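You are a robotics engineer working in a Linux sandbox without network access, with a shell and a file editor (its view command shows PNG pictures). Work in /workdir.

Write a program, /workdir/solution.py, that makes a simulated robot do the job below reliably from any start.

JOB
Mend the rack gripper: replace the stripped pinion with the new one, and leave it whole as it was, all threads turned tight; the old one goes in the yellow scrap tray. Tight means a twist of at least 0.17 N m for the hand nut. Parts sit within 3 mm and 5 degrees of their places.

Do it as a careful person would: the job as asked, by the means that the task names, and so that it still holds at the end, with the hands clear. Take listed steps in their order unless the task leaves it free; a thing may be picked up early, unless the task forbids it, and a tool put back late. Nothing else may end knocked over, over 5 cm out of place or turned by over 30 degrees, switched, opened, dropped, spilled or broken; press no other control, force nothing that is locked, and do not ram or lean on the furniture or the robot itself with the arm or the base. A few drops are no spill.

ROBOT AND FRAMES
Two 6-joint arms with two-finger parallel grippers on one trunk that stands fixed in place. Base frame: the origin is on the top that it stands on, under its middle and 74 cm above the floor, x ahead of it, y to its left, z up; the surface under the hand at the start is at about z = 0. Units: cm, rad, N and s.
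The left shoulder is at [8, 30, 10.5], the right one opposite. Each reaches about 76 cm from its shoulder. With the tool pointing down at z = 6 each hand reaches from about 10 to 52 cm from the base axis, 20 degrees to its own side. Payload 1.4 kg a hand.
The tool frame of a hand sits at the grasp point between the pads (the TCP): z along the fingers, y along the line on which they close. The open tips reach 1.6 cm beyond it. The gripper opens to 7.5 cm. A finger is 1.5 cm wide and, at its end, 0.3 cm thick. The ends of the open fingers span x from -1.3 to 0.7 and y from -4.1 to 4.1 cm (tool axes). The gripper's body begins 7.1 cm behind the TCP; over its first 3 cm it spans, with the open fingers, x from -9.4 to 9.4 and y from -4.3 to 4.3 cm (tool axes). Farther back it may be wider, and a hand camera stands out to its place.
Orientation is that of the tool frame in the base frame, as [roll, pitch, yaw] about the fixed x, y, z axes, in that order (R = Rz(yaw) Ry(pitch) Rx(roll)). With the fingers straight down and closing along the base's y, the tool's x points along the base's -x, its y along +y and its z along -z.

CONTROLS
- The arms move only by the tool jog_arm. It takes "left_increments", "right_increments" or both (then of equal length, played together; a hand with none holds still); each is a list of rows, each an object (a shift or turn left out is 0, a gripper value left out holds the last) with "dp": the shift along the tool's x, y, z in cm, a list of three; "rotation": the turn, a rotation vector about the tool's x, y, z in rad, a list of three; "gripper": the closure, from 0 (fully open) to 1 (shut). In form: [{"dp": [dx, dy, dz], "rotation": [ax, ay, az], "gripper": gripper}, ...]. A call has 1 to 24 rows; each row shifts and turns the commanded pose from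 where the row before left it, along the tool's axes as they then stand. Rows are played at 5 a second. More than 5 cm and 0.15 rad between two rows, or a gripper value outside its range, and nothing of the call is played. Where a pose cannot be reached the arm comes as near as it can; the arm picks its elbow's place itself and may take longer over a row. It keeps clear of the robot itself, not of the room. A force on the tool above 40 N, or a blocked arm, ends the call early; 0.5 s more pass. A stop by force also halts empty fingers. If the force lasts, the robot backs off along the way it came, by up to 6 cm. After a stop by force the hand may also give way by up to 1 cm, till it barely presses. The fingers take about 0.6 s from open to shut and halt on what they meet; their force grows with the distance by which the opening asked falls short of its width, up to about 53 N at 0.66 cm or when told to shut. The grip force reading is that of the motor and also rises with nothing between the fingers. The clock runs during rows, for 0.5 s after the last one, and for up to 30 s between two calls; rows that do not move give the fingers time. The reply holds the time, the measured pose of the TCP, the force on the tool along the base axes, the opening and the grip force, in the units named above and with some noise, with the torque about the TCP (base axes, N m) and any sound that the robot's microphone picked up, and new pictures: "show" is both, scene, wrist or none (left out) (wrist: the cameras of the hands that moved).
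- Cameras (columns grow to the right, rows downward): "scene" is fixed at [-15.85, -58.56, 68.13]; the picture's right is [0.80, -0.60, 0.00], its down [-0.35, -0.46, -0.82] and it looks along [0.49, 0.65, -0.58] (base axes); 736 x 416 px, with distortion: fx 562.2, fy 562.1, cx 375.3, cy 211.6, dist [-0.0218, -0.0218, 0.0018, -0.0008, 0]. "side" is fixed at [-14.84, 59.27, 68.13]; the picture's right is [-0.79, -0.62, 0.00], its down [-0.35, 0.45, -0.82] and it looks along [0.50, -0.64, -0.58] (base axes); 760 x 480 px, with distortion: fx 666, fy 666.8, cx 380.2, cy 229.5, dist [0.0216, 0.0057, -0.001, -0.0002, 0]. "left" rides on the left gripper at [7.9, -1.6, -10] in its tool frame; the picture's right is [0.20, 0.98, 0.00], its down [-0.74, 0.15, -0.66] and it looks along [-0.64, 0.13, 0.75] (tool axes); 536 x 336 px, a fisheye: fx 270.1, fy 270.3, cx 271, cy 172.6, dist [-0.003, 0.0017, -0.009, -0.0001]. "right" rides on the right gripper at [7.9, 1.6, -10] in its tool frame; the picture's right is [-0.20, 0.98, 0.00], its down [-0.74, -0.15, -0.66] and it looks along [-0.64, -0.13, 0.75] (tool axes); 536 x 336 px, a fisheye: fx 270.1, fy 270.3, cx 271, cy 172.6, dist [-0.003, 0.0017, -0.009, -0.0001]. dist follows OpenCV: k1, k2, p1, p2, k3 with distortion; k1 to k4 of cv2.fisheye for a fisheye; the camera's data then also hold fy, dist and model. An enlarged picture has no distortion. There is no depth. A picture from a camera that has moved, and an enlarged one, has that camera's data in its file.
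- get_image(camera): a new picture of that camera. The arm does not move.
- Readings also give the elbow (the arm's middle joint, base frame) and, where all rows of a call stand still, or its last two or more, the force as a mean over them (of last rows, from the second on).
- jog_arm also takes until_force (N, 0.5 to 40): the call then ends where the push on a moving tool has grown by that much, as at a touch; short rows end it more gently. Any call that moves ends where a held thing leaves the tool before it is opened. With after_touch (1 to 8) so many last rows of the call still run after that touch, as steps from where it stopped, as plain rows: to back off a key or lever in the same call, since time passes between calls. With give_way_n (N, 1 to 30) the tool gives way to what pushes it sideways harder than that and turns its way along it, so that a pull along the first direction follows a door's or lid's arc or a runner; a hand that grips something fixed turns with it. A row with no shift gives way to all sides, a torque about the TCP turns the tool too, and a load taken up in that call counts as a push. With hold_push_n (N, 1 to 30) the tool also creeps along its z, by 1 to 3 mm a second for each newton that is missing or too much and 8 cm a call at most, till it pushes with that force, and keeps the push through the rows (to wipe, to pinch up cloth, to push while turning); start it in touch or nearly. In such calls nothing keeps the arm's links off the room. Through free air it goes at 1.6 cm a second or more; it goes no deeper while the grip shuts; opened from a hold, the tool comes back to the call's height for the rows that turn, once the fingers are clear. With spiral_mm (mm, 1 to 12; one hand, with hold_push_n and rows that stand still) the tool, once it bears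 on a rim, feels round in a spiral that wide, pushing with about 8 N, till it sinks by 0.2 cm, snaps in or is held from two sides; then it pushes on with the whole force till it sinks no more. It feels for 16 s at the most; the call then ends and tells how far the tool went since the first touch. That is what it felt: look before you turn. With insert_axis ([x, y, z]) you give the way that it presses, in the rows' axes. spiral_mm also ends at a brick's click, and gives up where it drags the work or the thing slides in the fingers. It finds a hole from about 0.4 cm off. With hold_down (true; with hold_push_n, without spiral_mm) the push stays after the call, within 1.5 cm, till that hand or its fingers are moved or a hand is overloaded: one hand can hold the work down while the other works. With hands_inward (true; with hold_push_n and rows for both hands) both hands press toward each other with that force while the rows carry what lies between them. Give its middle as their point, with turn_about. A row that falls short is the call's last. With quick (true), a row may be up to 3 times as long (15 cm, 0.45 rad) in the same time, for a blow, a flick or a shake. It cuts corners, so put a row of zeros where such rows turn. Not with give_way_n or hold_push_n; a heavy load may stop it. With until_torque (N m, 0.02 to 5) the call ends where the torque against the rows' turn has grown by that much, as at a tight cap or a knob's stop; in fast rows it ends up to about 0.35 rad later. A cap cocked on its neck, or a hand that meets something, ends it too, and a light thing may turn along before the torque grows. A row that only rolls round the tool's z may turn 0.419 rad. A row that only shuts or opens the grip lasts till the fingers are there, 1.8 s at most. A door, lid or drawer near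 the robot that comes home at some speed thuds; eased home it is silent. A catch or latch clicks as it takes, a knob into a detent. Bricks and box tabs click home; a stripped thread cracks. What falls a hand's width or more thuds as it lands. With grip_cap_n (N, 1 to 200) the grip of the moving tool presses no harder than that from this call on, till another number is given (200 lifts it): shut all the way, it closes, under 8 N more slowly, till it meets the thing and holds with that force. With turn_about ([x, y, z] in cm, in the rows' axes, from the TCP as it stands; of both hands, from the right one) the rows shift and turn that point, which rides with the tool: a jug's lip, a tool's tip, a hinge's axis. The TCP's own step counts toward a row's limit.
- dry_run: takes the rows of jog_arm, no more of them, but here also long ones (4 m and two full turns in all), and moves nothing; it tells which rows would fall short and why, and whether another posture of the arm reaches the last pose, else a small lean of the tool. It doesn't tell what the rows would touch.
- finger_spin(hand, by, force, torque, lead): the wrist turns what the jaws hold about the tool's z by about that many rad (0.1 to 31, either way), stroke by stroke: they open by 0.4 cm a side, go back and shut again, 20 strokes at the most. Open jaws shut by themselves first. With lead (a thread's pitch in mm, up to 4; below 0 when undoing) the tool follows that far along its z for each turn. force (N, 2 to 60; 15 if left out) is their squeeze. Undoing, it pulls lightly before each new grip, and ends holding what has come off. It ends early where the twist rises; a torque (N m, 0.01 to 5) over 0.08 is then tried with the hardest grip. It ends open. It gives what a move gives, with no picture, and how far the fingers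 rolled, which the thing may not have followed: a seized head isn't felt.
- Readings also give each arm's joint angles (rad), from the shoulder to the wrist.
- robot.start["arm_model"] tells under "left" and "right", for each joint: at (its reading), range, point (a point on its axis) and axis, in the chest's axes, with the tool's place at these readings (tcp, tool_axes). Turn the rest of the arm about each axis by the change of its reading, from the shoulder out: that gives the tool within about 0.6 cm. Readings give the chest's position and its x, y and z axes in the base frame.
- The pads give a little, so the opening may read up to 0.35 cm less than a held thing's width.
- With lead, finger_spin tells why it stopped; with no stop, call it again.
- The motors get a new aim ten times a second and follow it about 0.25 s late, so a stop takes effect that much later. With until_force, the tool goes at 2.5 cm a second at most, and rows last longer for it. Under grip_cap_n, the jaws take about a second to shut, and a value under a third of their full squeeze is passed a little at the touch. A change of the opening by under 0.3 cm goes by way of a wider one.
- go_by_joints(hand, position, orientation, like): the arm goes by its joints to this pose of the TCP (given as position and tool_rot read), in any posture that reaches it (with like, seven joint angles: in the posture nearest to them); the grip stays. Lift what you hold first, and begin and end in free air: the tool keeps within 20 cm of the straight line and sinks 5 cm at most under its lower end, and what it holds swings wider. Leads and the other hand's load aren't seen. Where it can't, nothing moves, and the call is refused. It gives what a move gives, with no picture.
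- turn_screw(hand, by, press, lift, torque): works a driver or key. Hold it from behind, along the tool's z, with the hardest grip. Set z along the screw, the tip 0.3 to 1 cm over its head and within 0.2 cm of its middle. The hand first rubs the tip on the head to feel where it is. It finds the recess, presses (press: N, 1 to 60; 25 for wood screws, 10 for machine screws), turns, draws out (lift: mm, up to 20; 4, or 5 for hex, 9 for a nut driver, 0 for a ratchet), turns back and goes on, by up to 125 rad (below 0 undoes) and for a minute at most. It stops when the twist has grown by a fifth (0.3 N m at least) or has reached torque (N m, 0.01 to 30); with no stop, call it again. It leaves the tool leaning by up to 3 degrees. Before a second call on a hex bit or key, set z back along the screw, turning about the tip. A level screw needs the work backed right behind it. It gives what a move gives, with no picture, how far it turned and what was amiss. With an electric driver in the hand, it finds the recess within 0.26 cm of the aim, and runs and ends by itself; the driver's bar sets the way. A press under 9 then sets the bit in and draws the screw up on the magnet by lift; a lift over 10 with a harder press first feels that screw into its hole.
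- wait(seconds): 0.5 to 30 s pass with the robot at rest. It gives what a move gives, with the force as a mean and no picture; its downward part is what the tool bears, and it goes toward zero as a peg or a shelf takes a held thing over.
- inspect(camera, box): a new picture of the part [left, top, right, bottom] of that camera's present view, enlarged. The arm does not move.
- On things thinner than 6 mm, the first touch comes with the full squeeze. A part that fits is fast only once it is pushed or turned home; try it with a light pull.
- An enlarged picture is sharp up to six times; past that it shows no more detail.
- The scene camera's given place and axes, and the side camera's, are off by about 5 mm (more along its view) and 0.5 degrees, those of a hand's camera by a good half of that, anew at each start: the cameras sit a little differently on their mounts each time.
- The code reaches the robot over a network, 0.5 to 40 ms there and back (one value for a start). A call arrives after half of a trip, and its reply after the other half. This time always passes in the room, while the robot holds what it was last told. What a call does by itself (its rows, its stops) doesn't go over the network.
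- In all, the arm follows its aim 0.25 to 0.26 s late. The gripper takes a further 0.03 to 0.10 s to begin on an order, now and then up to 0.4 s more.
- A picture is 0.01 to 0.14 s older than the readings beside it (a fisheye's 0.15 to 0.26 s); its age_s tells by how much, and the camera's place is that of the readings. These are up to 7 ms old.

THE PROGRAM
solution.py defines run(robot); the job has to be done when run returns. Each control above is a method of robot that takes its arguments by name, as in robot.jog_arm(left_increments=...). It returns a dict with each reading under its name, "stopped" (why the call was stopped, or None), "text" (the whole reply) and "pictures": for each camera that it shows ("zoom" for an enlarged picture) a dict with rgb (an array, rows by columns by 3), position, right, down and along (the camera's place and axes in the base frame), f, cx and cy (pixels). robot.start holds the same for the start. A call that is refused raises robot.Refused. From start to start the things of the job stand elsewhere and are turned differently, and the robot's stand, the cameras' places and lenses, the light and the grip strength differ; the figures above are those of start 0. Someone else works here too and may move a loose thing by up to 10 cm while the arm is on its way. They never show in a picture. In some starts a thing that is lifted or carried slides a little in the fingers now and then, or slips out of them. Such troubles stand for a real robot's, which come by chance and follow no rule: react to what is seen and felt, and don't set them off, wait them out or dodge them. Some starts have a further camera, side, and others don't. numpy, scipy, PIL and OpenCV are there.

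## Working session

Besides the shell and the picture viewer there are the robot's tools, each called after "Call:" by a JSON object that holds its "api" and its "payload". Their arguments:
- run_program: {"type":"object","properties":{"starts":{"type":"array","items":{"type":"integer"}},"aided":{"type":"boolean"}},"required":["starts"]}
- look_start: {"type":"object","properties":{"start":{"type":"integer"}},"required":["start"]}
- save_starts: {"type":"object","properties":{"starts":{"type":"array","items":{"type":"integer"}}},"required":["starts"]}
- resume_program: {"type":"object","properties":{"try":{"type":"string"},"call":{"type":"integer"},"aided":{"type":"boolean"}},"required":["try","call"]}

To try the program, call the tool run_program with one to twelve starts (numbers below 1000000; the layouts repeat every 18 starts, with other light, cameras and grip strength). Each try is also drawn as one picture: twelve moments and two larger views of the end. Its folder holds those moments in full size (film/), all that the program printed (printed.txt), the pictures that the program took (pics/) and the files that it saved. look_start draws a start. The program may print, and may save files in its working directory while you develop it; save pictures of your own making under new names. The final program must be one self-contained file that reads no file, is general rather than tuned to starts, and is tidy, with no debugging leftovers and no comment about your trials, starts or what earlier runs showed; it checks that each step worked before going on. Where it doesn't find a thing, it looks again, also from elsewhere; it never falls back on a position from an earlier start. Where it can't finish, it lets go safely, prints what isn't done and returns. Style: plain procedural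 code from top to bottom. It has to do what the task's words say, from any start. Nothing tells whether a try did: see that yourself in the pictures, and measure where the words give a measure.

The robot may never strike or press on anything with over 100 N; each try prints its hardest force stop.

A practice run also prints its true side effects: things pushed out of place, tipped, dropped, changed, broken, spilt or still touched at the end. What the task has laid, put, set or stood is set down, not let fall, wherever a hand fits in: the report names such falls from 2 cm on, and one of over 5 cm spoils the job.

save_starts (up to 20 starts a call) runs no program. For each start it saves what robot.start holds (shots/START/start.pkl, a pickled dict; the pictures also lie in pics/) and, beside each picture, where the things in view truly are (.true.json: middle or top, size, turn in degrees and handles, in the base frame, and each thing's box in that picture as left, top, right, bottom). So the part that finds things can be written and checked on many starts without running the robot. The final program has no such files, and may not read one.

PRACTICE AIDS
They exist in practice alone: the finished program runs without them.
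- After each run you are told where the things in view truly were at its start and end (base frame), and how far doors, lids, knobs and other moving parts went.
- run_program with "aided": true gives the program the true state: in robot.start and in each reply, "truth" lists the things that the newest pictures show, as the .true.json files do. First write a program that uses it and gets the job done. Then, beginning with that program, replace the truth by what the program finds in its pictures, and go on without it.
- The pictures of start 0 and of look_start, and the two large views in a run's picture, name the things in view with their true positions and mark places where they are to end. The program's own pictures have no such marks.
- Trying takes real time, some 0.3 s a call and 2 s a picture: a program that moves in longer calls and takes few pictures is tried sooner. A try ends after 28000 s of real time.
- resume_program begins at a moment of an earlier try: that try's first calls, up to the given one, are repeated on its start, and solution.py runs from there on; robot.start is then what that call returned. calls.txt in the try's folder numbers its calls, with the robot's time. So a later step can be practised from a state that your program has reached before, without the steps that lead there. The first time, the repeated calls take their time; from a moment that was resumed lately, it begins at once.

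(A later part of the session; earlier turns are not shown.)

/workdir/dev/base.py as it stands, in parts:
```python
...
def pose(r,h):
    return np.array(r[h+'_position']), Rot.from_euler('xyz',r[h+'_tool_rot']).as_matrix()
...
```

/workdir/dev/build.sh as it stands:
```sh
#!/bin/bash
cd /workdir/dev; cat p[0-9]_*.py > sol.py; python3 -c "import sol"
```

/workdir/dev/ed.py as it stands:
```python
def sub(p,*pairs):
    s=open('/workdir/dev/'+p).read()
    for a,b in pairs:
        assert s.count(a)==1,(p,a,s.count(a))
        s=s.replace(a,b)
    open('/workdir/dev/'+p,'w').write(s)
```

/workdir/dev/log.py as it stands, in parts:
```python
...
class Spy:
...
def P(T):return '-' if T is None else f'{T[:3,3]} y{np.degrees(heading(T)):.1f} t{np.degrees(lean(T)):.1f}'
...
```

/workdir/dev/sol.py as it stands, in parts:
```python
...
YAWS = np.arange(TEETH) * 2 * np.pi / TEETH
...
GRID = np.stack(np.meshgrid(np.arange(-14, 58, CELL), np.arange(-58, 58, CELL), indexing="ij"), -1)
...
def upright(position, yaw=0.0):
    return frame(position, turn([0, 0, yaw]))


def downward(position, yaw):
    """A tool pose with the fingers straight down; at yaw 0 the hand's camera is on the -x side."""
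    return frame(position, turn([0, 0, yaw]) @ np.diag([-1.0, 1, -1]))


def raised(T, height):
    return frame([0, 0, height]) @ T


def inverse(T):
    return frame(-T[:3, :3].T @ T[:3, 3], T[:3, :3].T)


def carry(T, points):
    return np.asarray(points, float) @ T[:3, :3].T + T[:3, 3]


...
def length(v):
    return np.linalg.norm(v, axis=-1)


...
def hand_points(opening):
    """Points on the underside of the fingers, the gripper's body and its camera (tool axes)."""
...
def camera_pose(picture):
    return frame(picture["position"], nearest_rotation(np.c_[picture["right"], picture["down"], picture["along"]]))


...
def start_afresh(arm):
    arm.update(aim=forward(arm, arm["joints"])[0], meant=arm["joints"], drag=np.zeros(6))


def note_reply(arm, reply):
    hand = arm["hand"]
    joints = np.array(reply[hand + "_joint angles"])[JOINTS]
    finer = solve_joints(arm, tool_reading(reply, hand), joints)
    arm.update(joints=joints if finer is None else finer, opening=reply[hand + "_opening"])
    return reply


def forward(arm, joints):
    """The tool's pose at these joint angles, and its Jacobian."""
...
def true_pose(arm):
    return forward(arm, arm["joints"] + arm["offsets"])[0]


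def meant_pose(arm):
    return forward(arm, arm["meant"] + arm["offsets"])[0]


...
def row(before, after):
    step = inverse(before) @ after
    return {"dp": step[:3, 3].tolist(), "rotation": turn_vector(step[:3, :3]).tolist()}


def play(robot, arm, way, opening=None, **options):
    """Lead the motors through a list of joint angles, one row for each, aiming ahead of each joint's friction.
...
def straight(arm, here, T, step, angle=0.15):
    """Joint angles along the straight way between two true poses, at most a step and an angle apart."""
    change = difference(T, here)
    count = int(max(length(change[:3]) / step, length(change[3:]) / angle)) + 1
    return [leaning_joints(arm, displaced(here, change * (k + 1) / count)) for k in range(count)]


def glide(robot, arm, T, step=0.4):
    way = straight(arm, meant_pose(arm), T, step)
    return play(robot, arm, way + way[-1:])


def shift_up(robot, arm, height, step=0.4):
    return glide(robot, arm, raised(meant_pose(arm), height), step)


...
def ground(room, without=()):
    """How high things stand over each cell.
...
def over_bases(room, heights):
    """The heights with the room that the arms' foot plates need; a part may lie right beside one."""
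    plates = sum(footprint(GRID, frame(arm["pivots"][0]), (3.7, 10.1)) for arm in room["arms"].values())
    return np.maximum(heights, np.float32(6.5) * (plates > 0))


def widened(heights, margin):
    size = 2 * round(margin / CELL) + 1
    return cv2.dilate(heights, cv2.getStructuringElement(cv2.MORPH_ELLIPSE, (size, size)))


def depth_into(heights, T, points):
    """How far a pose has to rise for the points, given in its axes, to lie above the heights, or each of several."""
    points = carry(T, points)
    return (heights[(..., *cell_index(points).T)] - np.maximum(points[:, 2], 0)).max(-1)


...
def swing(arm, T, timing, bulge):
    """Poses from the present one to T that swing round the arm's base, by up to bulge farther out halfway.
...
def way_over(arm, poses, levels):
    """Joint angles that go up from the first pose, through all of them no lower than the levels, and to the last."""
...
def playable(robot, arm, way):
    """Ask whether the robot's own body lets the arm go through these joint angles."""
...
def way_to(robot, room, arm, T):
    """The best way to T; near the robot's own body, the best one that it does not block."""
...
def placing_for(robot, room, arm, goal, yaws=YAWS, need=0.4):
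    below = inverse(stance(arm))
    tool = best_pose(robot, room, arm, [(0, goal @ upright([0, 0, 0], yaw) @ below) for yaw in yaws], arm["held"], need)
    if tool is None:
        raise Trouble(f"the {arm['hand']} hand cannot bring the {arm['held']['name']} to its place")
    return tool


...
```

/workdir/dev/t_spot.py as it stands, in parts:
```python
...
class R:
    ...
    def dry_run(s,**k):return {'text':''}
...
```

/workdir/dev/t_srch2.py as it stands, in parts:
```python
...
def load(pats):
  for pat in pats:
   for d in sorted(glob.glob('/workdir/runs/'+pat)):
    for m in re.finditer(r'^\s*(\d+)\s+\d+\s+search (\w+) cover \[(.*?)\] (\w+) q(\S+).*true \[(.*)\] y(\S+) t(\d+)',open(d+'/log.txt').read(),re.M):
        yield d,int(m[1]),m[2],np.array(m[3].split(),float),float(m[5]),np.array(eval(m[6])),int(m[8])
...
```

```bash
cd /workdir; bash dev/build.sh; cp dev/sol.py solution.py; mkdir -p dev/old/v30; cp dev/p*.py dev/sol.py dev/old/v30/; wc -l solution.py; cat dev/p5_ways.py; cat dev/p4_arms.py
```

```text
1909 solution.py
# ---------------------------------------------------------------- ways through the room

def part_points(part):
    return carry(part["pose"], part["outline"])


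def at_housing(room, place, margin=0.0):
    return footprint(place[:2], room["housing"], (5.6 + margin, 8.6 + margin))


def cell_index(points):
    return np.clip(np.round((points[..., :2] - GRID[0, 0]) / CELL).astype(int), 0, np.array(GRID.shape[:2]) - 1)


def ground(room, without=()):
    """How high things stand over each cell.

    Where no bare table was seen, a slope is taken to rise from the edge. A large patch of that kind ahead of the robot
    is taken for a steep board that faces it.
    """
    H, known = room["housing"], room["bare"].copy()
    heights = np.zeros(known.shape, np.float32)
    blocks = [((0, 0), (5.6, 8.6), 0.8), ((0, 0), (4.5, 7.7), DECK)]
    for side, shift in zip((1, -1), room["racks"]):
        blocks += [((side * STUD_X, 0), (0.4, 0.4), STUD_TOP), ((0, side * (FINGER_Y + shift)), (0.9, 0.75), RACK_TOP)]
    for middle, half, top in blocks:
        heights = np.maximum(heights, top * footprint(GRID, H @ frame([*middle, 0]), half))
    posts = [((0, 0), 5.3, 4.6), ((0, 0), 4.6, 6.5), ((0, 0), 3.8, 13)] + [((x, 0), 2.2, 40) for x in range(-13, 0, 2)]
    posts += [(arm["pivots"][0, :2], 5, 40) for arm in room["arms"].values()]
    for middle, radius, top in posts:
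        heights = np.maximum(heights, top * (length(GRID - middle) < radius))
    if room["tray"] is not None:
        away = length(GRID - room["tray"][:2, 3])
        heights = np.maximum(heights, np.where(away < 3.8, 0.4, 3.0) * (away < 8))
    for part in room["parts"]:
        if not part["lost"] and all(arm["held"] is not part for arm in room["arms"].values()):
            points = part_points(part)
            under = np.zeros(known.shape, np.uint8)
            cv2.fillConvexPoly(under, cv2.convexHull(cell_index(points)[:, ::-1].astype(np.int32)), 1)
            known |= widened(under, 1.2) > 0
            if all(part is not other for other in without):
                heights = np.maximum(heights, points[:, 2].max() * under)
    known |= widened(heights, 1.2) > 0
    inward = CELL * (cv2.distanceTransform((~known).astype(np.uint8), cv2.DIST_L2, 3) - 1)
    large = (widened(inward, 6) > 4) & ~known & (GRID[..., 0] > H[0, 3])
    board = np.minimum(2 * CELL * np.cumsum(large, 0), 27) * large
    return np.max([heights, 1.4 * inward, board], 0).astype(np.float32)


def over_bases(room, heights):
    """The heights with the room that the arms' foot plates need; a part may lie right beside one."""
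    plates = sum(footprint(GRID, frame(arm["pivots"][0]), (3.7, 10.1)) for arm in room["arms"].values())
    return np.maximum(heights, np.float32(6.5) * (plates > 0))


def widened(heights, margin):
    size = 2 * round(margin / CELL) + 1
    return cv2.dilate(heights, cv2.getStructuringElement(cv2.MORPH_ELLIPSE, (size, size)))


def depth_into(heights, T, points):
    """How far a pose has to rise for the points, given in its axes, to lie above the heights, or each of several."""
    points = carry(T, points)
    return (heights[(..., *cell_index(points).T)] - np.maximum(points[:, 2], 0)).max(-1)


def refusals(arm, T, tolerance):
    return sum(length(difference(T, pose) / tolerance) < 1 for pose in arm["refused"])


def best_pose(robot, room, arm, choices, part, need):
    """Of these pairs of a cost and a tool pose, the pose within reach that leaves the hand most room and a clear view.

    The room has to be at least need; below 0 it tells how deep the hand may seem to reach into other things.
    """
    heights = ground(room, [part])
    wider = {margin: widened(over_bases(room, heights), margin) for margin in (0.4, 0.8, 1.6, 2.4)}
    points = np.r_[hand_points(part["gape"]), np.linspace([2.5, 0, -1.5], arm["mount"][:3, 3], 8)]
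    rated, yaw = [], heading(meant_pose(arm))
    for cost, T in choices:
        kept = [margin for margin in wider if depth_into(wider[margin], T, points) < 0.02]
        margin = max(kept, default=min(-depth_into(heights, T, points), 0))
        radius, bearing = polar(arm, T[:3, 3])
        cost += (0.35 + 0.8 * max(16.5 - radius, 0)) * abs(wrap(heading(T) - bearing))
        cost += 3 * refusals(arm, T, [4, 4, 12, 0.25, 0.25, 0.25]) + 0.5 * abs(wrap(heading(T) - yaw))
        beyond_trunk = T[0, 3] < 10 and T[1, 3] * arm["pivots"][0, 1] < 0
        if margin >= need and not beyond_trunk:
            rated.append((cost - max(margin, 0) - 4 * min(margin, 0), T))
    reachable = (T for _, T in sorted(rated, key=lambda pair: pair[0])
                 if joints_for(arm, T) is not None and joints_for(arm, raised(T, 3.2), 0.02) is not None)
    possible = (T for T in islice(reachable, 10) if has_way(room, arm, raised(T, 2)))
    best = next(possible, None)
    if best is None or polar(arm, best[:3, 3])[0] > 19:
        return best
    return next((T for T in chain([best], possible) if clear_of_body(robot, room, arm, T)), best)


def swing(arm, T, timing, bulge):
    """Poses from the present one to T that swing round the arm's base, by up to bulge farther out halfway.

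    The hand turns in the first half of the way at timing 0, in the second at 1, and else all along.
    """
    ends = []
    for pose in (meant_pose(arm), T):
        radius, bearing = polar(arm, pose[:3, 3])
        tilt = turn_vector(inverse(downward([0, 0, 0], heading(pose)))[:3, :3] @ pose[:3, :3])
        ends.append(np.array([radius, bearing, wrap(heading(pose) - bearing), pose[2, 3], *tilt]))
    change = np.abs(ends[1] - ends[0])
    span = np.hypot(change[0] + 2 * abs(bulge), change[1] * max(ends[0][0], ends[1][0]))
    count = int(max(span, (15 if timing in (0, 1) else 10) * length(change[[2, 4, 5]]))) + 2
    poses = []
    for share in np.linspace(0, 1, count):
        radius, bearing, _, height, *tilt = ends[0] + share * (ends[1] - ends[0])
        radius = np.clip(radius + bulge * np.sin(np.pi * share), min(radius, 19), max(radius, 40))
        roll = ends[0][2] + np.clip(2 * share - timing if timing in (0, 1) else share, 0, 1) * (ends[1][2] - ends[0][2])
        place = arm["pivots"][0, :2] + radius * np.array([np.cos(bearing), np.sin(bearing)])
        poses.append(downward([*place, height], bearing + roll) @ frame(rotation=turn(tilt)))
    return poses


def ways_to(room, arm, T):
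    """Yields lists of joint angles, the best first, that take the hand over or around what stands in its way to T.

    At each point it keeps the widest margin that does not force it very high. It may start too near to a post.
    """
    here = meant_pose(arm)
    change = difference(T, here)
    if length(change[:2]) < 1.5 and length(change[3:]) < 0.3:
        stages = [here, raised(T, -change[2]), T] if change[2] < -2 else [here, T]
        yield [joints for before, after in zip(stages, stages[1:]) for joints in straight(arm, before, after, 1.5)]
        return
    heights = np.maximum(over_bases(room, ground(room)) + 1.5, 5)
    heights = np.array([widened(heights, margin) for margin in (4, 2.8, 1.6, 0.8)])
    points = hand_points(arm["opening"])
    if arm["held"]:
        points = np.r_[points, carry(arm["hold"], arm["held"]["outline"])]
    routes = []
    for timing, bulge in product((0.5, 0, 1), (0, -8, 8)):
        poses = swing(arm, T, timing, bulge)
        levels = np.array([pose[2, 3] + depth_into(heights, pose, points) for pose in poses])
        tight = (levels[:, :-1] > 16).sum(1)
        levels = levels[np.arange(len(poses)), tight]
        if levels[0] > 24:
            levels[:3] = np.minimum(levels[:3], here[2, 3])
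        cost = levels.max() + 2 * tight.max() + 0.4 * tight.sum() + (timing != 0.5) + 3 * (bulge != 0)
        routes.append((cost + 1000 * (levels.max() > 24), poses, maximum_filter1d(levels, 7)))
    for _, poses, levels in sorted(routes, key=lambda route: route[0]):
        if levels.max() > 24:
            raise NoWay(f"the {arm['hand']} hand has no clear way to {np.round(T[:3, 3], 1)}")
        yield way_over(arm, poses, levels)


def way_over(arm, poses, levels):
    """Joint angles that go up from the first pose, through all of them no lower than the levels, and to the last."""
    here, T = meant_pose(arm), poses[-1]
    levels = np.maximum(levels, np.minimum(here[2, 3], T[2, 3]))
    levels = np.minimum(np.maximum.accumulate(np.maximum(levels, here[2, 3] - np.arange(len(levels)))),
                        np.maximum.accumulate(np.maximum(levels[::-1], T[2, 3] - np.arange(len(levels))))[::-1])
    poses = [raised(pose, level - pose[2, 3]) for pose, level in zip(poses, levels)]
    way = straight(arm, here, poses[0], 2)
    way.append(way[-1])
    for before, after in zip(poses[::2], poses[2::2] + poses[-1:]):
        way += straight(arm, before, after, 3.5, 0.3)
    return way + way[-1:] + straight(arm, poses[-1], T, 2)


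def has_way(room, arm, T):
    """Tells whether the hand can get to T, and rise from there."""
    with suppress(NoWay):
        return bool(next(ways_to(room, arm, T)) and straight(arm, T, raised(T, 13 - T[2, 3]), 2))
    return False


def playable(robot, arm, way):
    """Ask whether the robot's own body lets the arm go through these joint angles."""
    poses = [arm["aim"]] + [forward(arm, joints)[0] for joints in way]
    with suppress(robot.Refused):
        reply = robot.dry_run(**{arm["hand"] + "_increments": list(map(row, poses, poses[1:]))})
        return "fall short" not in reply["text"]
    return False


def way_to(robot, room, arm, T):
    """The best way to T; near the robot's own body, the best one that it does not block."""
    ways = ways_to(room, arm, T)
    best = next(ways)
    if min(forward(arm, joints)[0][0, 3] for joints in best) < 12:
        with suppress(NoWay):
            return next((way for way in chain([best], ways)
                         if playable(robot, arm, way[::len(way) // 23 + 1] + way[-1:])), best)
    return best


def clear_of_body(robot, room, arm, T):
    """Tells whether the robot's own body lets the hand get to T, a little nearer to the arm's base, and up again."""
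    bearing = polar(arm, T[:3, 3])[1]
    nearer = frame([-0.6 * np.cos(bearing), -0.6 * np.sin(bearing), 0]) @ T
    with suppress(NoWay):
        there, back = next(ways_to(room, arm, raised(T, 2))), straight(arm, T, raised(T, 13 - T[2, 3]), 3)
        return playable(robot, arm, there[::len(there) // 16 + 1] + [there[-1], leaning_joints(arm, nearer)] + back)
    return False


def travel(robot, room, arm, T):
    way = way_to(robot, room, arm, T)
    play(robot, arm, way + way[-1:])
    correct_aim(arm, 0.7)


def arrive(robot, room, arm, T):
    """Go to the true pose T and come down onto it with every joint from the same side each time."""
    joints = leaning_joints(arm, T)
    fall = np.linalg.solve(forward(arm, joints)[1], [0, 0, 1, 0, 0, 0])
    sway = np.array([0.012, 0, 0, 0, -0.022, 0.022])
    landing = [joints + height * fall + share * sway
               for height, share in ((0.7, 1), (0.7, 1), (0.55, 0.6), (0.35, 0.25), (0.15, 0), (0, 0), (0, 0), (0, 0))]
    play(robot, arm, way_to(robot, room, arm, raised(T, 0.7))[:-1] + landing)
    correct_aim(arm, 0.8)


def open_clear(robot, room, arm, opening):
    """Set the empty fingers; among the housing's parts they are lifted before they spread."""
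    place = meant_pose(arm)[:3, 3]
    if opening > arm["opening"] + 0.3 and at_housing(room, place) and place[2] < 12:
        shift_up(robot, arm, 12.2 - place[2], 1.5)
    if abs(opening - arm["opening"]) > 0.1:
        set_opening(robot, arm, opening)


def rest_pose(arm):
    return downward(arm["pivots"][0] * [1, 1.05, 0] + [19, 0, 15], 0)


def over_housing(room, arm, roll=0.0):
    place = room["housing"][:3, 3] + [0, 0, 13]
    return downward(place, polar(arm, place)[1] + roll)


def withdraw(robot, room, arm):
    if length(meant_pose(arm)[:3, 3] - rest_pose(arm)[:3, 3]) > 3:
        travel(robot, room, arm, rest_pose(arm))


def go_to_look(robot, room, arm, place, swerve=0.0):
    """Hold the hand high, so that its camera sees the place beyond the fingertips."""
    radius, bearing = polar(arm, place)
    stand = np.clip(radius - 4, 20, 32)
    bearing = np.clip(bearing + swerve, -1.3, 1.3)
    position = np.array([*(arm["pivots"][0, :2] + stand * np.array([np.cos(bearing), np.sin(bearing)])), 15.5])
    back = position + [-8 * np.cos(bearing), -8 * np.sin(bearing), 10]
    yaw = bearing + np.clip(wrap(np.arctan2(*(place[:2] - back[:2])[::-1]) - bearing), -1.8, 1.8)
    tilt = np.clip(np.arctan2(length(place[:2] - back[:2]), 25) - 0.45, 0, 0.5)
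    travel(robot, room, arm, downward(position, yaw) @ frame(rotation=turn([0, -tilt, 0])))


# ---------------------------------------------------------------- arms

def tool_reading(reply, hand):
    return frame(reply[hand + "_position"], Rotation.from_euler("xyz", reply[hand + "_tool_rot"]).as_matrix())


def new_arm(start, hand):
    """An arm's model and state.

    "joints" and "aim" are in the motors' terms; the true joint angles differ from theirs by "offsets". "mount" is
    the camera's pose in the tool's frame, and "hold" that of the "held" part. It failed at the "refused" poses.
    """
    model = start["arm_model"][hand]
    chest = frame(start["chest position"], nearest_rotation(np.array(start["chest axes"]).T))
    axes = np.array(model["axis"])[JOINTS] @ chest[:3, :3].T
    arm = {"hand": hand, "rest": np.array(model["at"])[JOINTS], "range": np.array(model["range"])[JOINTS],
           "axes": axes / length(axes)[:, None], "pivots": carry(chest, np.array(model["point"])[JOINTS]),
           "tool": chest @ frame(model["tcp"], nearest_rotation(np.array(model["tool_axes"]).T)),
           "offsets": np.zeros(6), "mount": inverse(tool_reading(start, hand)) @ camera_pose(start["pictures"][hand]),
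           "held": None, "hold": None, "refused": [], "mounted": False, "calibrated": False}
    note_reply(arm, start)
    start_afresh(arm)
    return arm


def start_afresh(arm):
    arm.update(aim=forward(arm, arm["joints"])[0], meant=arm["joints"], drag=np.zeros(6))


def note_reply(arm, reply):
    hand = arm["hand"]
    joints = np.array(reply[hand + "_joint angles"])[JOINTS]
    finer = solve_joints(arm, tool_reading(reply, hand), joints)
    arm.update(joints=joints if finer is None else finer, opening=reply[hand + "_opening"])
    return reply


def forward(arm, joints):
    """The tool's pose at these joint angles, and its Jacobian."""
    T, axes, pivots = np.eye(4), [], []
    for axis, pivot, R in zip(arm["axes"], arm["pivots"], turn(arm["axes"] * (joints - arm["rest"])[:, None])):
        axes.append(T[:3, :3] @ axis)
        pivots.append(carry(T, pivot))
        T = T @ frame(pivot - R @ pivot, R)
    T = T @ arm["tool"]
    return T, np.c_[np.cross(axes, T[:3, 3] - pivots), axes].T


def polar(arm, position):
    """The distance and bearing of a place from the arm's base."""
    x, y = position[:2] - arm["pivots"][0, :2]
    return np.hypot(x, y), np.arctan2(y, x)


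def solve_joints(arm, T, joints=None):
    """Joint angles, elbow up, that put the tool at T; None if it is out of reach."""
    if joints is None:
        bearing = polar(arm, carry(T @ inverse(arm["tool"]), arm["pivots"][5]))[1]
        joints = np.array([bearing * np.sign(arm["axes"][0, 2]), 0.3, 1.6, 1.2, np.pi / 2,
                           wrap(heading(T) - bearing) * np.sign(arm["axes"][5, 2])])
    for _ in range(14):
        pose, J = forward(arm, joints)
        miss = difference(T, pose)
        if np.abs(miss).max() < 2e-4:
            return joints
        step = np.linalg.lstsq(J, miss, rcond=None)[0]
        joints = joints + step * min(1, 0.5 / np.abs(step).max())
    return None


def true_pose(arm):
    return forward(arm, arm["joints"] + arm["offsets"])[0]


def meant_pose(arm):
    return forward(arm, arm["meant"] + arm["offsets"])[0]


def joints_for(arm, T, margin=0.04):
    """The motors' angles that truly put the tool at T; None if they cannot."""
    joints = solve_joints(arm, T)
    if joints is None:
        return None
    joints = joints - arm["offsets"]
    return joints if np.all((joints > arm["range"][:, 0] + margin) & (joints < arm["range"][:, 1] - margin)) else None


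def leaning_joints(arm, T):
    """The motors' angles for T, with the fingers leaning outward as far as the wrist needs it."""
    bearing, angle = polar(arm, T[:3, 3])[1], 0
    while angle < 1:
        joints = solve_joints(arm, displaced(T, angle * np.array([0, 0, 0, np.sin(bearing), -np.cos(bearing), 0])))
        excess = 0.15 if joints is None else joints[3] - arm["offsets"][3] - arm["range"][3, 1] + 0.02
        if excess <= 0:
            return np.clip(joints - arm["offsets"], arm["range"][:, 0] + 0.015, arm["range"][:, 1] - 0.015)
        angle += 0.6 * excess + 0.004
    raise NoWay(f"the {arm['hand']} hand cannot reach {np.round(T[:3, 3], 1)}")


def row(before, after):
    step = inverse(before) @ after
    return {"dp": step[:3, 3].tolist(), "rotation": turn_vector(step[:3, :3]).tolist()}


def play(robot, arm, way, opening=None, **options):
    """Lead the motors through a list of joint angles, one row for each, aiming ahead of each joint's friction.

    With an opening, the fingers go to it first. Notices when a held part has left the fingers.
    """
    rows = [] if opening is None else [{"gripper": 1 - opening / 7.5}]
    for joints in way:
        arm["drag"] = np.clip(arm["drag"] + (joints - arm["meant"]) / 0.003, -1, 1)
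        arm["meant"] = joints
        aimed = np.clip(joints + arm["drag"] * FRICTION, arm["range"][:, 0] + 0.014, arm["range"][:, 1] - 0.014)
        before, arm["aim"] = arm["aim"], forward(arm, aimed)[0]
        rows.append(row(before, arm["aim"]))
    for first in range(0, len(rows), 24):
        try:
            reply = robot.jog_arm(**{arm["hand"] + "_increments": rows[first:first + 24]}, quick=True, **options)
        except robot.Refused:
            start_afresh(arm)
            raise
        note_reply(arm, reply)
        short = "out of reach" in reply["text"]
        if short:
            arm["refused"].append(meant_pose(arm))
        if short or reply["stopped"]:
            start_afresh(arm)
        part = arm["held"]
        if part and arm["opening"] < part["squeezed"] + 0.25:
            part.update(pose=true_pose(arm) @ arm["hold"], lost=True)
            arm["held"] = None
            raise Trouble(f"the {part['name']} slipped out of the fingers")
        if reply["stopped"] and "until_torque" in options:
            break
        if reply["stopped"] or (short and way):
            raise Trouble(f"the {arm['hand']} arm did not get there: {reply['stopped'] or 'out of reach'}")
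    return reply


def correct_aim(arm, share):
    """In free air the motors' place tells where their aim lies; the next rows make up for its error."""
    told = forward(arm, arm["joints"] + arm["drag"] * FRICTION)[0]
    arm["aim"] = displaced(arm["aim"], share * difference(told, arm["aim"]))


def straight(arm, here, T, step, angle=0.15):
    """Joint angles along the straight way between two true poses, at most a step and an angle apart."""
    change = difference(T, here)
    count = int(max(length(change[:3]) / step, length(change[3:]) / angle)) + 1
    return [leaning_joints(arm, displaced(here, change * (k + 1) / count)) for k in range(count)]


def glide(robot, arm, T, step=0.4):
    way = straight(arm, meant_pose(arm), T, step)
    return play(robot, arm, way + way[-1:])


def shift_up(robot, arm, height, step=0.4):
    return glide(robot, arm, raised(meant_pose(arm), height), step)


def set_opening(robot, arm, opening, **options):
    return play(robot, arm, [], opening, **options)


def held_up(arm):
    """How far the tool stays above the place that it is sent to."""
    return true_pose(arm)[2, 3] - meant_pose(arm)[2, 3]
```

```bash
cd /workdir; cat dev/p9_job.py; diff dev/old/v29/sol.py dev/sol.py
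```

```text
# ---------------------------------------------------------------- the job

def new_room(start):
    """What is known of the room; until the housing is seen, it is supposed to stand between the arms."""
    arms = {hand: new_arm(start, hand) for hand in ("left", "right")}
    H = frame(sum(rest_pose(arm)[:3, 3] for arm in arms.values()) * [0.5, 0.5, 0])
    parts = [dict(new_part(name, colour, (x, 0, z)), pose=H @ frame([x, 0, z])) for name, colour, x, z in (
        ("near nut", "blue", -STUD_X, DECK + 0.8), ("far nut", "blue", STUD_X, DECK + 0.8),
        ("cover", "tinted", 0, DECK), ("stripped pinion", "brown", 0, FLOOR), ("new pinion", "white", 0, FLOOR))]
    parts[-1]["lost"] = True
    return {"arms": arms, "housing": H, "housing lost": True, "racks": [0.0, 0.0], "tray": None, "parts": parts,
            "cameras": {name: dict(picture, pose=camera_pose(picture), green=table_colour(picture))
                        for name, picture in start["pictures"].items()},
            "bare": np.zeros(GRID.shape[:2], bool)}


def worker(room):
    return min(room["arms"].values(), key=lambda arm: polar(arm, room["housing"][:3, 3])[0] - 2 * arm["calibrated"])


def look_at_racks(robot, room, arm):
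    make_ready(robot, room, arm)
    travel(robot, room, arm, over_housing(room, arm))
    open_clear(robot, room, arm, 7.5)
    measure_racks(room, take_bearings(robot, room, arm, 1.5))


def survey(robot, room):
    """Calibrate the hand that will work on the housing, and note where the racks stand."""
    arm = worker(room)
    look_at_racks(robot, room, arm)
    view(robot, room, arm["hand"])
    room["rack places"] = list(room["racks"])


def square_racks(robot, room):
    """Slide the racks back if they have crept from where they stood."""
    arm = worker(room)
    for tries in range(6):
        look_at_racks(robot, room, arm)
        misses = np.subtract(room["racks"], room["rack places"])
        k = np.abs(misses).argmax()
        if max(abs(misses[k]), abs(misses[0] - misses[1])) < 0.16 + 0.015 * tries:
            return
        push_rack(robot, room, arm, (1, -1)[k], room["rack places"][k], misses[k])
    raise Trouble("the racks do not go back to their places")


def take_off(robot, room, part):
    """Take a nut or the cover off the housing and set it down on the table."""
    arm = worker(room)
    keep_track(robot, room)
    place = free_spot(robot, room, part, [arm])
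    if part["seated"] and part["colour"] == "blue":
        unscrew(robot, room, arm, part)
    else:
        take(robot, room, part, arm)
    set_down(robot, room, arm, place)


def scrap(robot, room, part):
    keep_track(robot, room)
    arm = worker(room)
    if polar(arm, room["tray"][:3, 3])[0] > 43:
        arm = min(room["arms"].values(), key=lambda arm: polar(arm, room["tray"][:3, 3])[0])
    if length(part["pose"][:2, 3] - room["tray"][:2, 3]) < 9:
        make_ready(robot, room, arm)
        go_to_look(robot, room, arm, part["pose"][:3, 3])
        if lies_in_tray(robot, room, arm, part):
            return
    take(robot, room, part, arm, anyhow=True)
    for least in (4.4, 4, 3.4):
        travel(robot, room, arm, raised(placing_for(robot, room, arm, room["tray"]), 7))
        radius, pose = spot_tray(view(robot, room, arm["hand"]))
        if radius < 1.5:
            break
        room["tray"] = pose
        if radius > least:
            set_down(robot, room, arm, pose)
            if part["lost"] or not lies_in_tray(robot, room, arm, part):
                raise Trouble(f"the {part['name']} is not seen in the tray")
            return
    room["tray"] = None
    raise Trouble("the tray is not where it was")


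def fit_in(robot, room, part):
    """Put the new pinion on its pin, in mesh with the racks, or the cover on its studs."""
    if part["seated"]:
        return
    arm = worker(room)
    if part["colour"] == "white":
        square_racks(robot, room)
    take(robot, room, part, arm)
    if part["colour"] == "tinted":
        seat(robot, room, arm, part["place"], (STUD_TOP, FLOOR + 2.4))
    else:
        meshing = upright([0, 0, 0], np.mean(room["racks"]) / PITCH_RADIUS)
        seat(robot, room, arm, part["place"] @ meshing, (PIN_TOP, DECK))
    let_go(robot, arm)
    confirm_seat(robot, room, arm, part)


def fit_nut(robot, room, nut):
    arm = worker(room)
    if nut["seated"]:
        get_to_nut(robot, room, arm, nut)
    else:
        take(robot, room, nut, arm)
        seat(robot, room, arm, raised(nut["place"], THREAD_LENGTH), [STUD_TOP])
        arm["held"] = None
    screw_on(robot, arm, nut)
    set_opening(robot, arm, nut["gape"])
    shift_up(robot, arm, 2.5, 0.8)
    confirm_seat(robot, room, arm, nut)
    if nut["pose"][2, 3] > nut["place"][2, 3] + 0.35:
        unscrew(robot, room, arm, nut)
        raise Trouble(f"the {nut['name']} got tight before it reached the cover")


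def free_hands(robot, room):
    """Lift the hands straight up from whatever they are at, and set down what they hold."""
    for arm in room["arms"].values():
        if arm["held"] is None and arm["opening"] < 6:
            set_opening(robot, arm, min(arm["opening"] + 0.8, 6.25))
        if meant_pose(arm)[2, 3] < 12.5:
            with suppress(NoWay):
                shift_up(robot, arm, 13 - meant_pose(arm)[2, 3], 1)
                correct_aim(arm, 0.7)
    for arm in room["arms"].values():
        if arm["held"]:
            set_down(robot, room, arm, free_spot(robot, room, arm["held"], [arm]))


def find_things(robot, room):
    if room["housing lost"]:
        find_housing(robot, room)
    if room["tray"] is None:
        find_tray(robot, room)
    for part in room["parts"]:
        if part["lost"]:
            find_part(robot, room, part)


def clear_hands(robot, room):
    for arm in room["arms"].values():
        withdraw(robot, room, arm)


def attempt(robot, room, step, *arguments):
    """Do a step, and after trouble do it again with free hands; tells whether it was done."""
    troubles = []
    for arm in room["arms"].values():
        arm["refused"] = []
    while len(troubles) < 10 and troubles.count(Unseen) < 2:
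        try:
            if troubles:
                free_hands(robot, room)
            if step not in (free_hands, clear_hands):
                find_things(robot, room)
            step(robot, room, *arguments)
            return True
        except (Trouble, robot.Refused) as trouble:
            print("Trouble:", trouble)
            troubles.append(type(trouble))
    return False


def run(robot):
    room = new_room(robot.start)
    near, far, cover, old, new = room["parts"]
    steps = [("look the gripper over", survey), ("take off the near nut", take_off, near),
             ("take off the far nut", take_off, far), ("take off the cover", take_off, cover),
             ("scrap the stripped pinion", scrap, old), ("fit the new pinion", fit_in, new),
             ("fit the cover", fit_in, cover), ("screw on the far nut", fit_nut, far),
             ("screw on the near nut", fit_nut, near), ("leave the racks as they were", square_racks)]
    while steps and attempt(robot, room, *steps[0][1:]):
        steps.pop(0)
    if steps:
        attempt(robot, room, free_hands)
    if not attempt(robot, room, clear_hands):
        steps.append(("take the hands away",))
    print("Not done: " + ", ".join(step[0] for step in steps) if steps else "Done.")
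394a395,404
> def edge_support(picture, T, edges):
>     """How well a few edges lie on those of the picture, from 0 to 1; they may be some pixels off."""
>     pixels, normals = edge_pixels(picture, T, visible_edges(picture, T, (edges, [])))
>     if len(pixels) < 5:
>         return 0.0
>     spots = np.round(pixels + block(range(-4, 5), range(-4, 5), [0])[:, None, :2]).astype(np.float32)
>     field = cv2.remap(picture["field"], spots, None, cv2.INTER_NEAREST) @ [1, -1j]
>     return (field * (normals @ [1, 1j]) ** 2).real.mean(1).max()
> 
> 
792,793c802,803
< def way_to(room, arm, T):
<     """Joint angles that take the hand up, over or around whatever stands in its way, and down to T.
---
> def ways_to(room, arm, T):
>     """Yields lists of joint angles, the best first, that take the hand over or around what stands in its way to T.
801c811,812
<         return [joints for before, after in zip(stages, stages[1:]) for joints in straight(arm, before, after, 1.5)]
---
>         yield [joints for before, after in zip(stages, stages[1:]) for joints in straight(arm, before, after, 1.5)]
>         return
817,819c828,836
<     _, poses, levels = min(routes, key=lambda route: route[0])
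<     if levels.max() > 24:
<         raise NoWay(f"the {arm['hand']} hand has no clear way to {np.round(T[:3, 3], 1)}")
---
>     for _, poses, levels in sorted(routes, key=lambda route: route[0]):
>         if levels.max() > 24:
>             raise NoWay(f"the {arm['hand']} hand has no clear way to {np.round(T[:3, 3], 1)}")
>         yield way_over(arm, poses, levels)
> 
> 
> def way_over(arm, poses, levels):
>     """Joint angles that go up from the first pose, through all of them no lower than the levels, and to the last."""
>     here, T = meant_pose(arm), poses[-1]
834c851,860
<         return bool(way_to(room, arm, T) and straight(arm, T, raised(T, 13 - T[2, 3]), 2))
---
>         return bool(next(ways_to(room, arm, T)) and straight(arm, T, raised(T, 13 - T[2, 3]), 2))
>     return False
> 
> 
> def playable(robot, arm, way):
>     """Ask whether the robot's own body lets the arm go through these joint angles."""
>     poses = [arm["aim"]] + [forward(arm, joints)[0] for joints in way]
>     with suppress(robot.Refused):
>         reply = robot.dry_run(**{arm["hand"] + "_increments": list(map(row, poses, poses[1:]))})
>         return "fall short" not in reply["text"]
837a864,874
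> def way_to(robot, room, arm, T):
>     """The best way to T; near the robot's own body, the best one that it does not block."""
>     ways = ways_to(room, arm, T)
>     best = next(ways)
>     if min(forward(arm, joints)[0][0, 3] for joints in best) < 12:
>         with suppress(NoWay):
>             return next((way for way in chain([best], ways)
>                          if playable(robot, arm, way[::len(way) // 23 + 1] + way[-1:])), best)
>     return best
> 
> 
839c876
<     """Ask whether the robot's own body lets the hand get to T, a little nearer to the arm's base, and up again."""
---
>     """Tells whether the robot's own body lets the hand get to T, a little nearer to the arm's base, and up again."""
842,847c879,881
<     with suppress(NoWay, robot.Refused):
<         there, back = way_to(room, arm, raised(T, 2)), straight(arm, T, raised(T, 13 - T[2, 3]), 3)
<         way = there[::len(there) // 16 + 1] + [there[-1], leaning_joints(arm, nearer)] + back
<         poses = [arm["aim"]] + [forward(arm, joints)[0] for joints in way]
<         reply = robot.dry_run(**{arm["hand"] + "_increments": list(map(row, poses, poses[1:]))})
<         return "fall short" not in reply["text"]
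---
>     with suppress(NoWay):
>         there, back = next(ways_to(room, arm, raised(T, 2))), straight(arm, T, raised(T, 13 - T[2, 3]), 3)
>         return playable(robot, arm, there[::len(there) // 16 + 1] + [there[-1], leaning_joints(arm, nearer)] + back)
852c886
<     way = way_to(room, arm, T)
---
>     way = way_to(robot, room, arm, T)
864c898
<     play(robot, arm, way_to(room, arm, raised(T, 0.7))[:-1] + landing)
---
>     play(robot, arm, way_to(robot, room, arm, raised(T, 0.7))[:-1] + landing)
1106a1141,1151
> def with_true_side(picture, nut, T):
>     """The pose of a nut that lies flat, turned over if its collar and its bore show above the knob's rim."""
>     over = frame([0, 0, 1.74], turn([np.pi, 0, 0]))
>     edges, solids = nut["shape"]
>     rims = edges[length(edges[:, :2]) > 1], solids
>     knob, _ = fit_shape(picture, T if T[2, 2] > 0 else T @ over, rims, [1, 1, 1, 0.02, 0.02, 0.001], (6, 4, 3, 2.5))
>     bore, high_bore, collar = (edge_support(picture, knob, circle(0, 0, z, radius, 24))
>                                for z, radius in ((1.3, 0.336), (1.74, 0.336), (1.74, 0.7)))
>     return knob @ over if high_bore > bore + 0.1 and collar > 0.14 else T
> 
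> 
1146a1192,1193
>     if part["colour"] == "blue" and abs(T[2, 2]) > 0.9:
>         T = with_true_side(picture, part, T)
1244c1291
<             if lean(trial["pose"]) < 0.25 and abs(lowest) < 3.5:
---
>             if abs(trial["pose"][2, 2]) > 0.97 and abs(lowest) < 3.5:
```

```bash
cd /workdir/dev; cat drive_esc.py | tail -45; grep -n "def free_spot" -A32 p8_handling.py
```

```text
import sys; sys.path.insert(0,'/workdir/dev')
from log import *
import json
def run(robot):
    try:
        room=pickle.load(open('/workdir/runs/041_start3/room145.pkl','rb'));arm=room['arms']['left']
        for a in room['arms'].values():note_reply(a,robot.start);start_afresh(a)
        arm['offsets']*=0
        near,far,cover,old,new=room['parts']
        for p,xy in((near,(14.6,.3)),(far,(14.8,5.6)),(cover,(25.9,16.5)),(old,(18.7,-20.8))):p.update(pose=upright([*xy,0],0),seated=False,lost=False)
        for p in room['parts'][:4]:room['bare']|=length(GRID-p['pose'][:2,3])<7
        c=json.load(open('/workdir/runs/047_start147/pics/240_zoom.json'));hover=camera_pose(c)@inverse(arm['mount']);print('hover',P(hover),polar(arm,hover[:3,3]))
        new.update(squeezed=.8,lost=False);arm.update(held=new,hold=inverse(downward([0,0,2.9],0)))
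        spy=Spy(robot,211);STATE['room']=room
        sol.shift_up(spy,arm,-2.5,1);sol.glide(spy,arm,raised(hover,3),1.5);sol.glide(spy,arm,hover,1);print('at',P(true_pose(arm)))
        for yaw in (None,-2,-1.2,-.4):
            T=raised(placing_for(spy,room,arm,room['housing']@new['place'],YAWS,-3),5.8) if yaw is None else downward([24,0,12.8],yaw)
            print('target',P(T))
            try:
                for way in ways_to(room,arm,T):
                    ps=np.array([forward(arm,j)[0][:3,3] for j in way]);print('  ',playable(robot,arm,way[::len(way)//23+1]+way[-1:]),len(way),ps[::4].round().astype(int).tolist()[:5])
            except NoWay as e:print(e)
        sol.approach_housing(spy,room,arm,placing_for(spy,room,arm,room['housing']@new['place'],YAWS,-3));print('arrived',P(true_pose(arm)))
    except Exception:traceback.print_exc(file=sys.stdout)
34:def free_spot(robot, room, part, arms):
35-    """A fresh, bare place near the housing where each of the arms can set the part down and take it again."""
36-    H = room["housing"]
37-    spare = CELL * cv2.distanceTransform(((ground(room, [part]) == 0) & room["bare"]).astype(np.uint8), cv2.DIST_L2, 5)
38-    spare -= part["radius"]
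39-    costs = length(GRID - H[:2, 3] + [5, 0]) + 15 * np.maximum(2.6 - spare, 0) + 3 * np.maximum(12 - GRID[..., 0], 0)
40-    for pose in [part["pose"]] + arms[0]["refused"]:
41-        costs += 10 * (length(GRID - pose[:2, 3]) < 3)
42-    for other in room["parts"]:
43-        if other["colour"] == "white" and other is not part:
44-            costs += 3 * np.maximum(part["radius"] + 8 - length(GRID - other["pose"][:2, 3]), 0)
45-    for arm in arms:
46-        radii = length(GRID - arm["pivots"][0, :2])
47-        costs += 3 * np.maximum(radii - 34, 0) + 3 * np.maximum(19 - radii, 0)
48-    for need in (1.6, 0.4):
49-        left = np.where(spare > 1.2, costs, np.inf)
50-        for _ in range(15):
51-            cell = GRID[np.unravel_index(left.argmin(), left.shape)]
52-            pose = upright([*cell, 0], heading(H))
53-            if left.min() < np.inf and can_serve(robot, room, arms, part, pose, need):
54-                return pose
55-            left[length(GRID - cell) < 3] = np.inf
56-    raise Trouble(f"there is no free place for the {part['name']}")
57-
58-
59-def approach_housing(robot, room, arm, T):
60-    """Before the hand comes down to T among the housing's parts, see from above that it still stands there."""
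61-    if T is not None and at_housing(room, T[:3, 3]) and length(meant_pose(arm)[:2, 3] - T[:2, 3]) > 5:
62-        travel(robot, room, arm, raised(T, max(12.8 - T[2, 3], 0)))
63-        take_bearings(robot, room, arm, 1.5)
64-
65-
66-def hover_over(robot, room, arm, part, choose):
```

```bash
cd /workdir/dev; python - <<'E'
from ed import sub
sub('p5_ways.py',
('''def travel(robot, room, arm, T):
    way = way_to(robot, room, arm, T)
    play(robot, arm, way + way[-1:])
''','''def follow(robot, arm, way):
    """Play a way through free air; where the robot's own body blocks it, go back to where it began."""
    stages, refused = [arm["meant"]] + way, len(arm["refused"])
    try:
        play(robot, arm, way)
    except Trouble:
        if len(arm["refused"]) > refused:
            play(robot, arm, stages[length(stages - arm["joints"]).argmin()::-1])
        raise


def travel(robot, room, arm, T):
    way = way_to(robot, room, arm, T)
    follow(robot, arm, way + way[-1:])
'''),
('''    play(robot, arm, way_to(robot, room, arm, raised(T, 0.7))[:-1] + landing)''','''    follow(robot, arm, way_to(robot, room, arm, raised(T, 0.7))[:-1] + landing)'''))
E
cd ..; bash dev/build.sh; grep -n "^def length" -A3 dev/sol.py
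cat > dev/drive_esc2.py <<'E'
import sys; sys.path.insert(0,'/workdir/dev')
from log import *
import json
def run(robot):
    try:
        room=pickle.load(open('/workdir/runs/041_start3/room145.pkl','rb'));arm=room['arms']['left']
        for a in room['arms'].values():note_reply(a,robot.start);start_afresh(a)
        arm['offsets']*=0
        near,far,cover,old,new=room['parts']
        for p,xy in((near,(14.6,.3)),(far,(14.8,5.6)),(cover,(25.9,16.5)),(old,(18.7,-20.8))):p.update(pose=upright([*xy,0],0),seated=False,lost=False)
        for p in room['parts'][:4]:room['bare']|=length(GRID-p['pose'][:2,3])<7
        c=json.load(open('/workdir/runs/047_start147/pics/240_zoom.json'));hover=camera_pose(c)@inverse(arm['mount'])
        new.update(squeezed=.8,lost=False);arm.update(held=new,hold=inverse(downward([0,0,2.9],0)))
        spy=Spy(robot,211);STATE['room']=room
        stuck=meant_pose(arm)
        print(robot.dry_run(left_increments=[row(stuck,raised(stuck,2))])['text'])
        sol.shift_up(spy,arm,-2.5,1);sol.glide(spy,arm,raised(hover,3),1.5);sol.glide(spy,arm,hover,1);print('at',P(true_pose(arm)))
        T=raised(placing_for(spy,room,arm,room['housing']@new['place'],YAWS,-3),5.8);print('target',P(T))
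        heights = np.maximum(over_bases(room, ground(room)) + 1.5, 5)
        heights = np.array([widened(heights, margin) for margin in (4, 2.8, 1.6, 0.8)])
        points = np.r_[hand_points(arm["opening"]), carry(arm["hold"], arm["held"]["outline"])]
        for timing,bulge in product((.5,0,1),(0,-8,-14,8)):
            poses=swing(arm,T,timing,bulge)
            levels = np.array([pose[2, 3] + depth_into(heights, pose, points) for pose in poses])
            tight = (levels[:, :-1] > 16).sum(1)
            lv = levels[np.arange(len(poses)), tight]
            print(timing,bulge,'max',lv.max().round(1),'tight',tight.max(),tight.sum(),lv[:14].round().astype(int).tolist(),'| narrow',levels[:14,-1].round().astype(int).tolist())
            for name,l in(('usual',lv),('narrow',levels[:,-1])):
                if l.max()<=24:
                    try:
                        way=way_over(arm,poses,maximum_filter1d(l,7))
                        ps=np.array([forward(arm,j)[0][:3,3] for j in way])
                        print('    ',name,[playable(robot,arm,[j+d for j in way[::len(way)//23+1]+way[-1:]]) for d in (np.zeros(6),np.array([0,.04,-.04,0,0,0]),np.array([0,-.04,.04,0,0,0]))],ps[::3].round().astype(int).tolist()[:6])
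                    except NoWay as e:print('    ',name,e)
        way=straight(arm,meant_pose(arm),raised(hover,5),1.5)+straight(arm,raised(hover,5),raised(stuck,-1),2)+straight(arm,raised(stuck,-1),raised(stuck,4),1)
        try:sol.follow(spy,arm,way)
        except Trouble as t:print('T',t)
        print('after',P(true_pose(arm)),'hover',P(hover))
    except Exception:traceback.print_exc(file=sys.stdout)
E
cp dev/drive_esc2.py solution.py
```

```text
112:def length(v):
113-    return np.linalg.norm(v, axis=-1)
114-
115-
```

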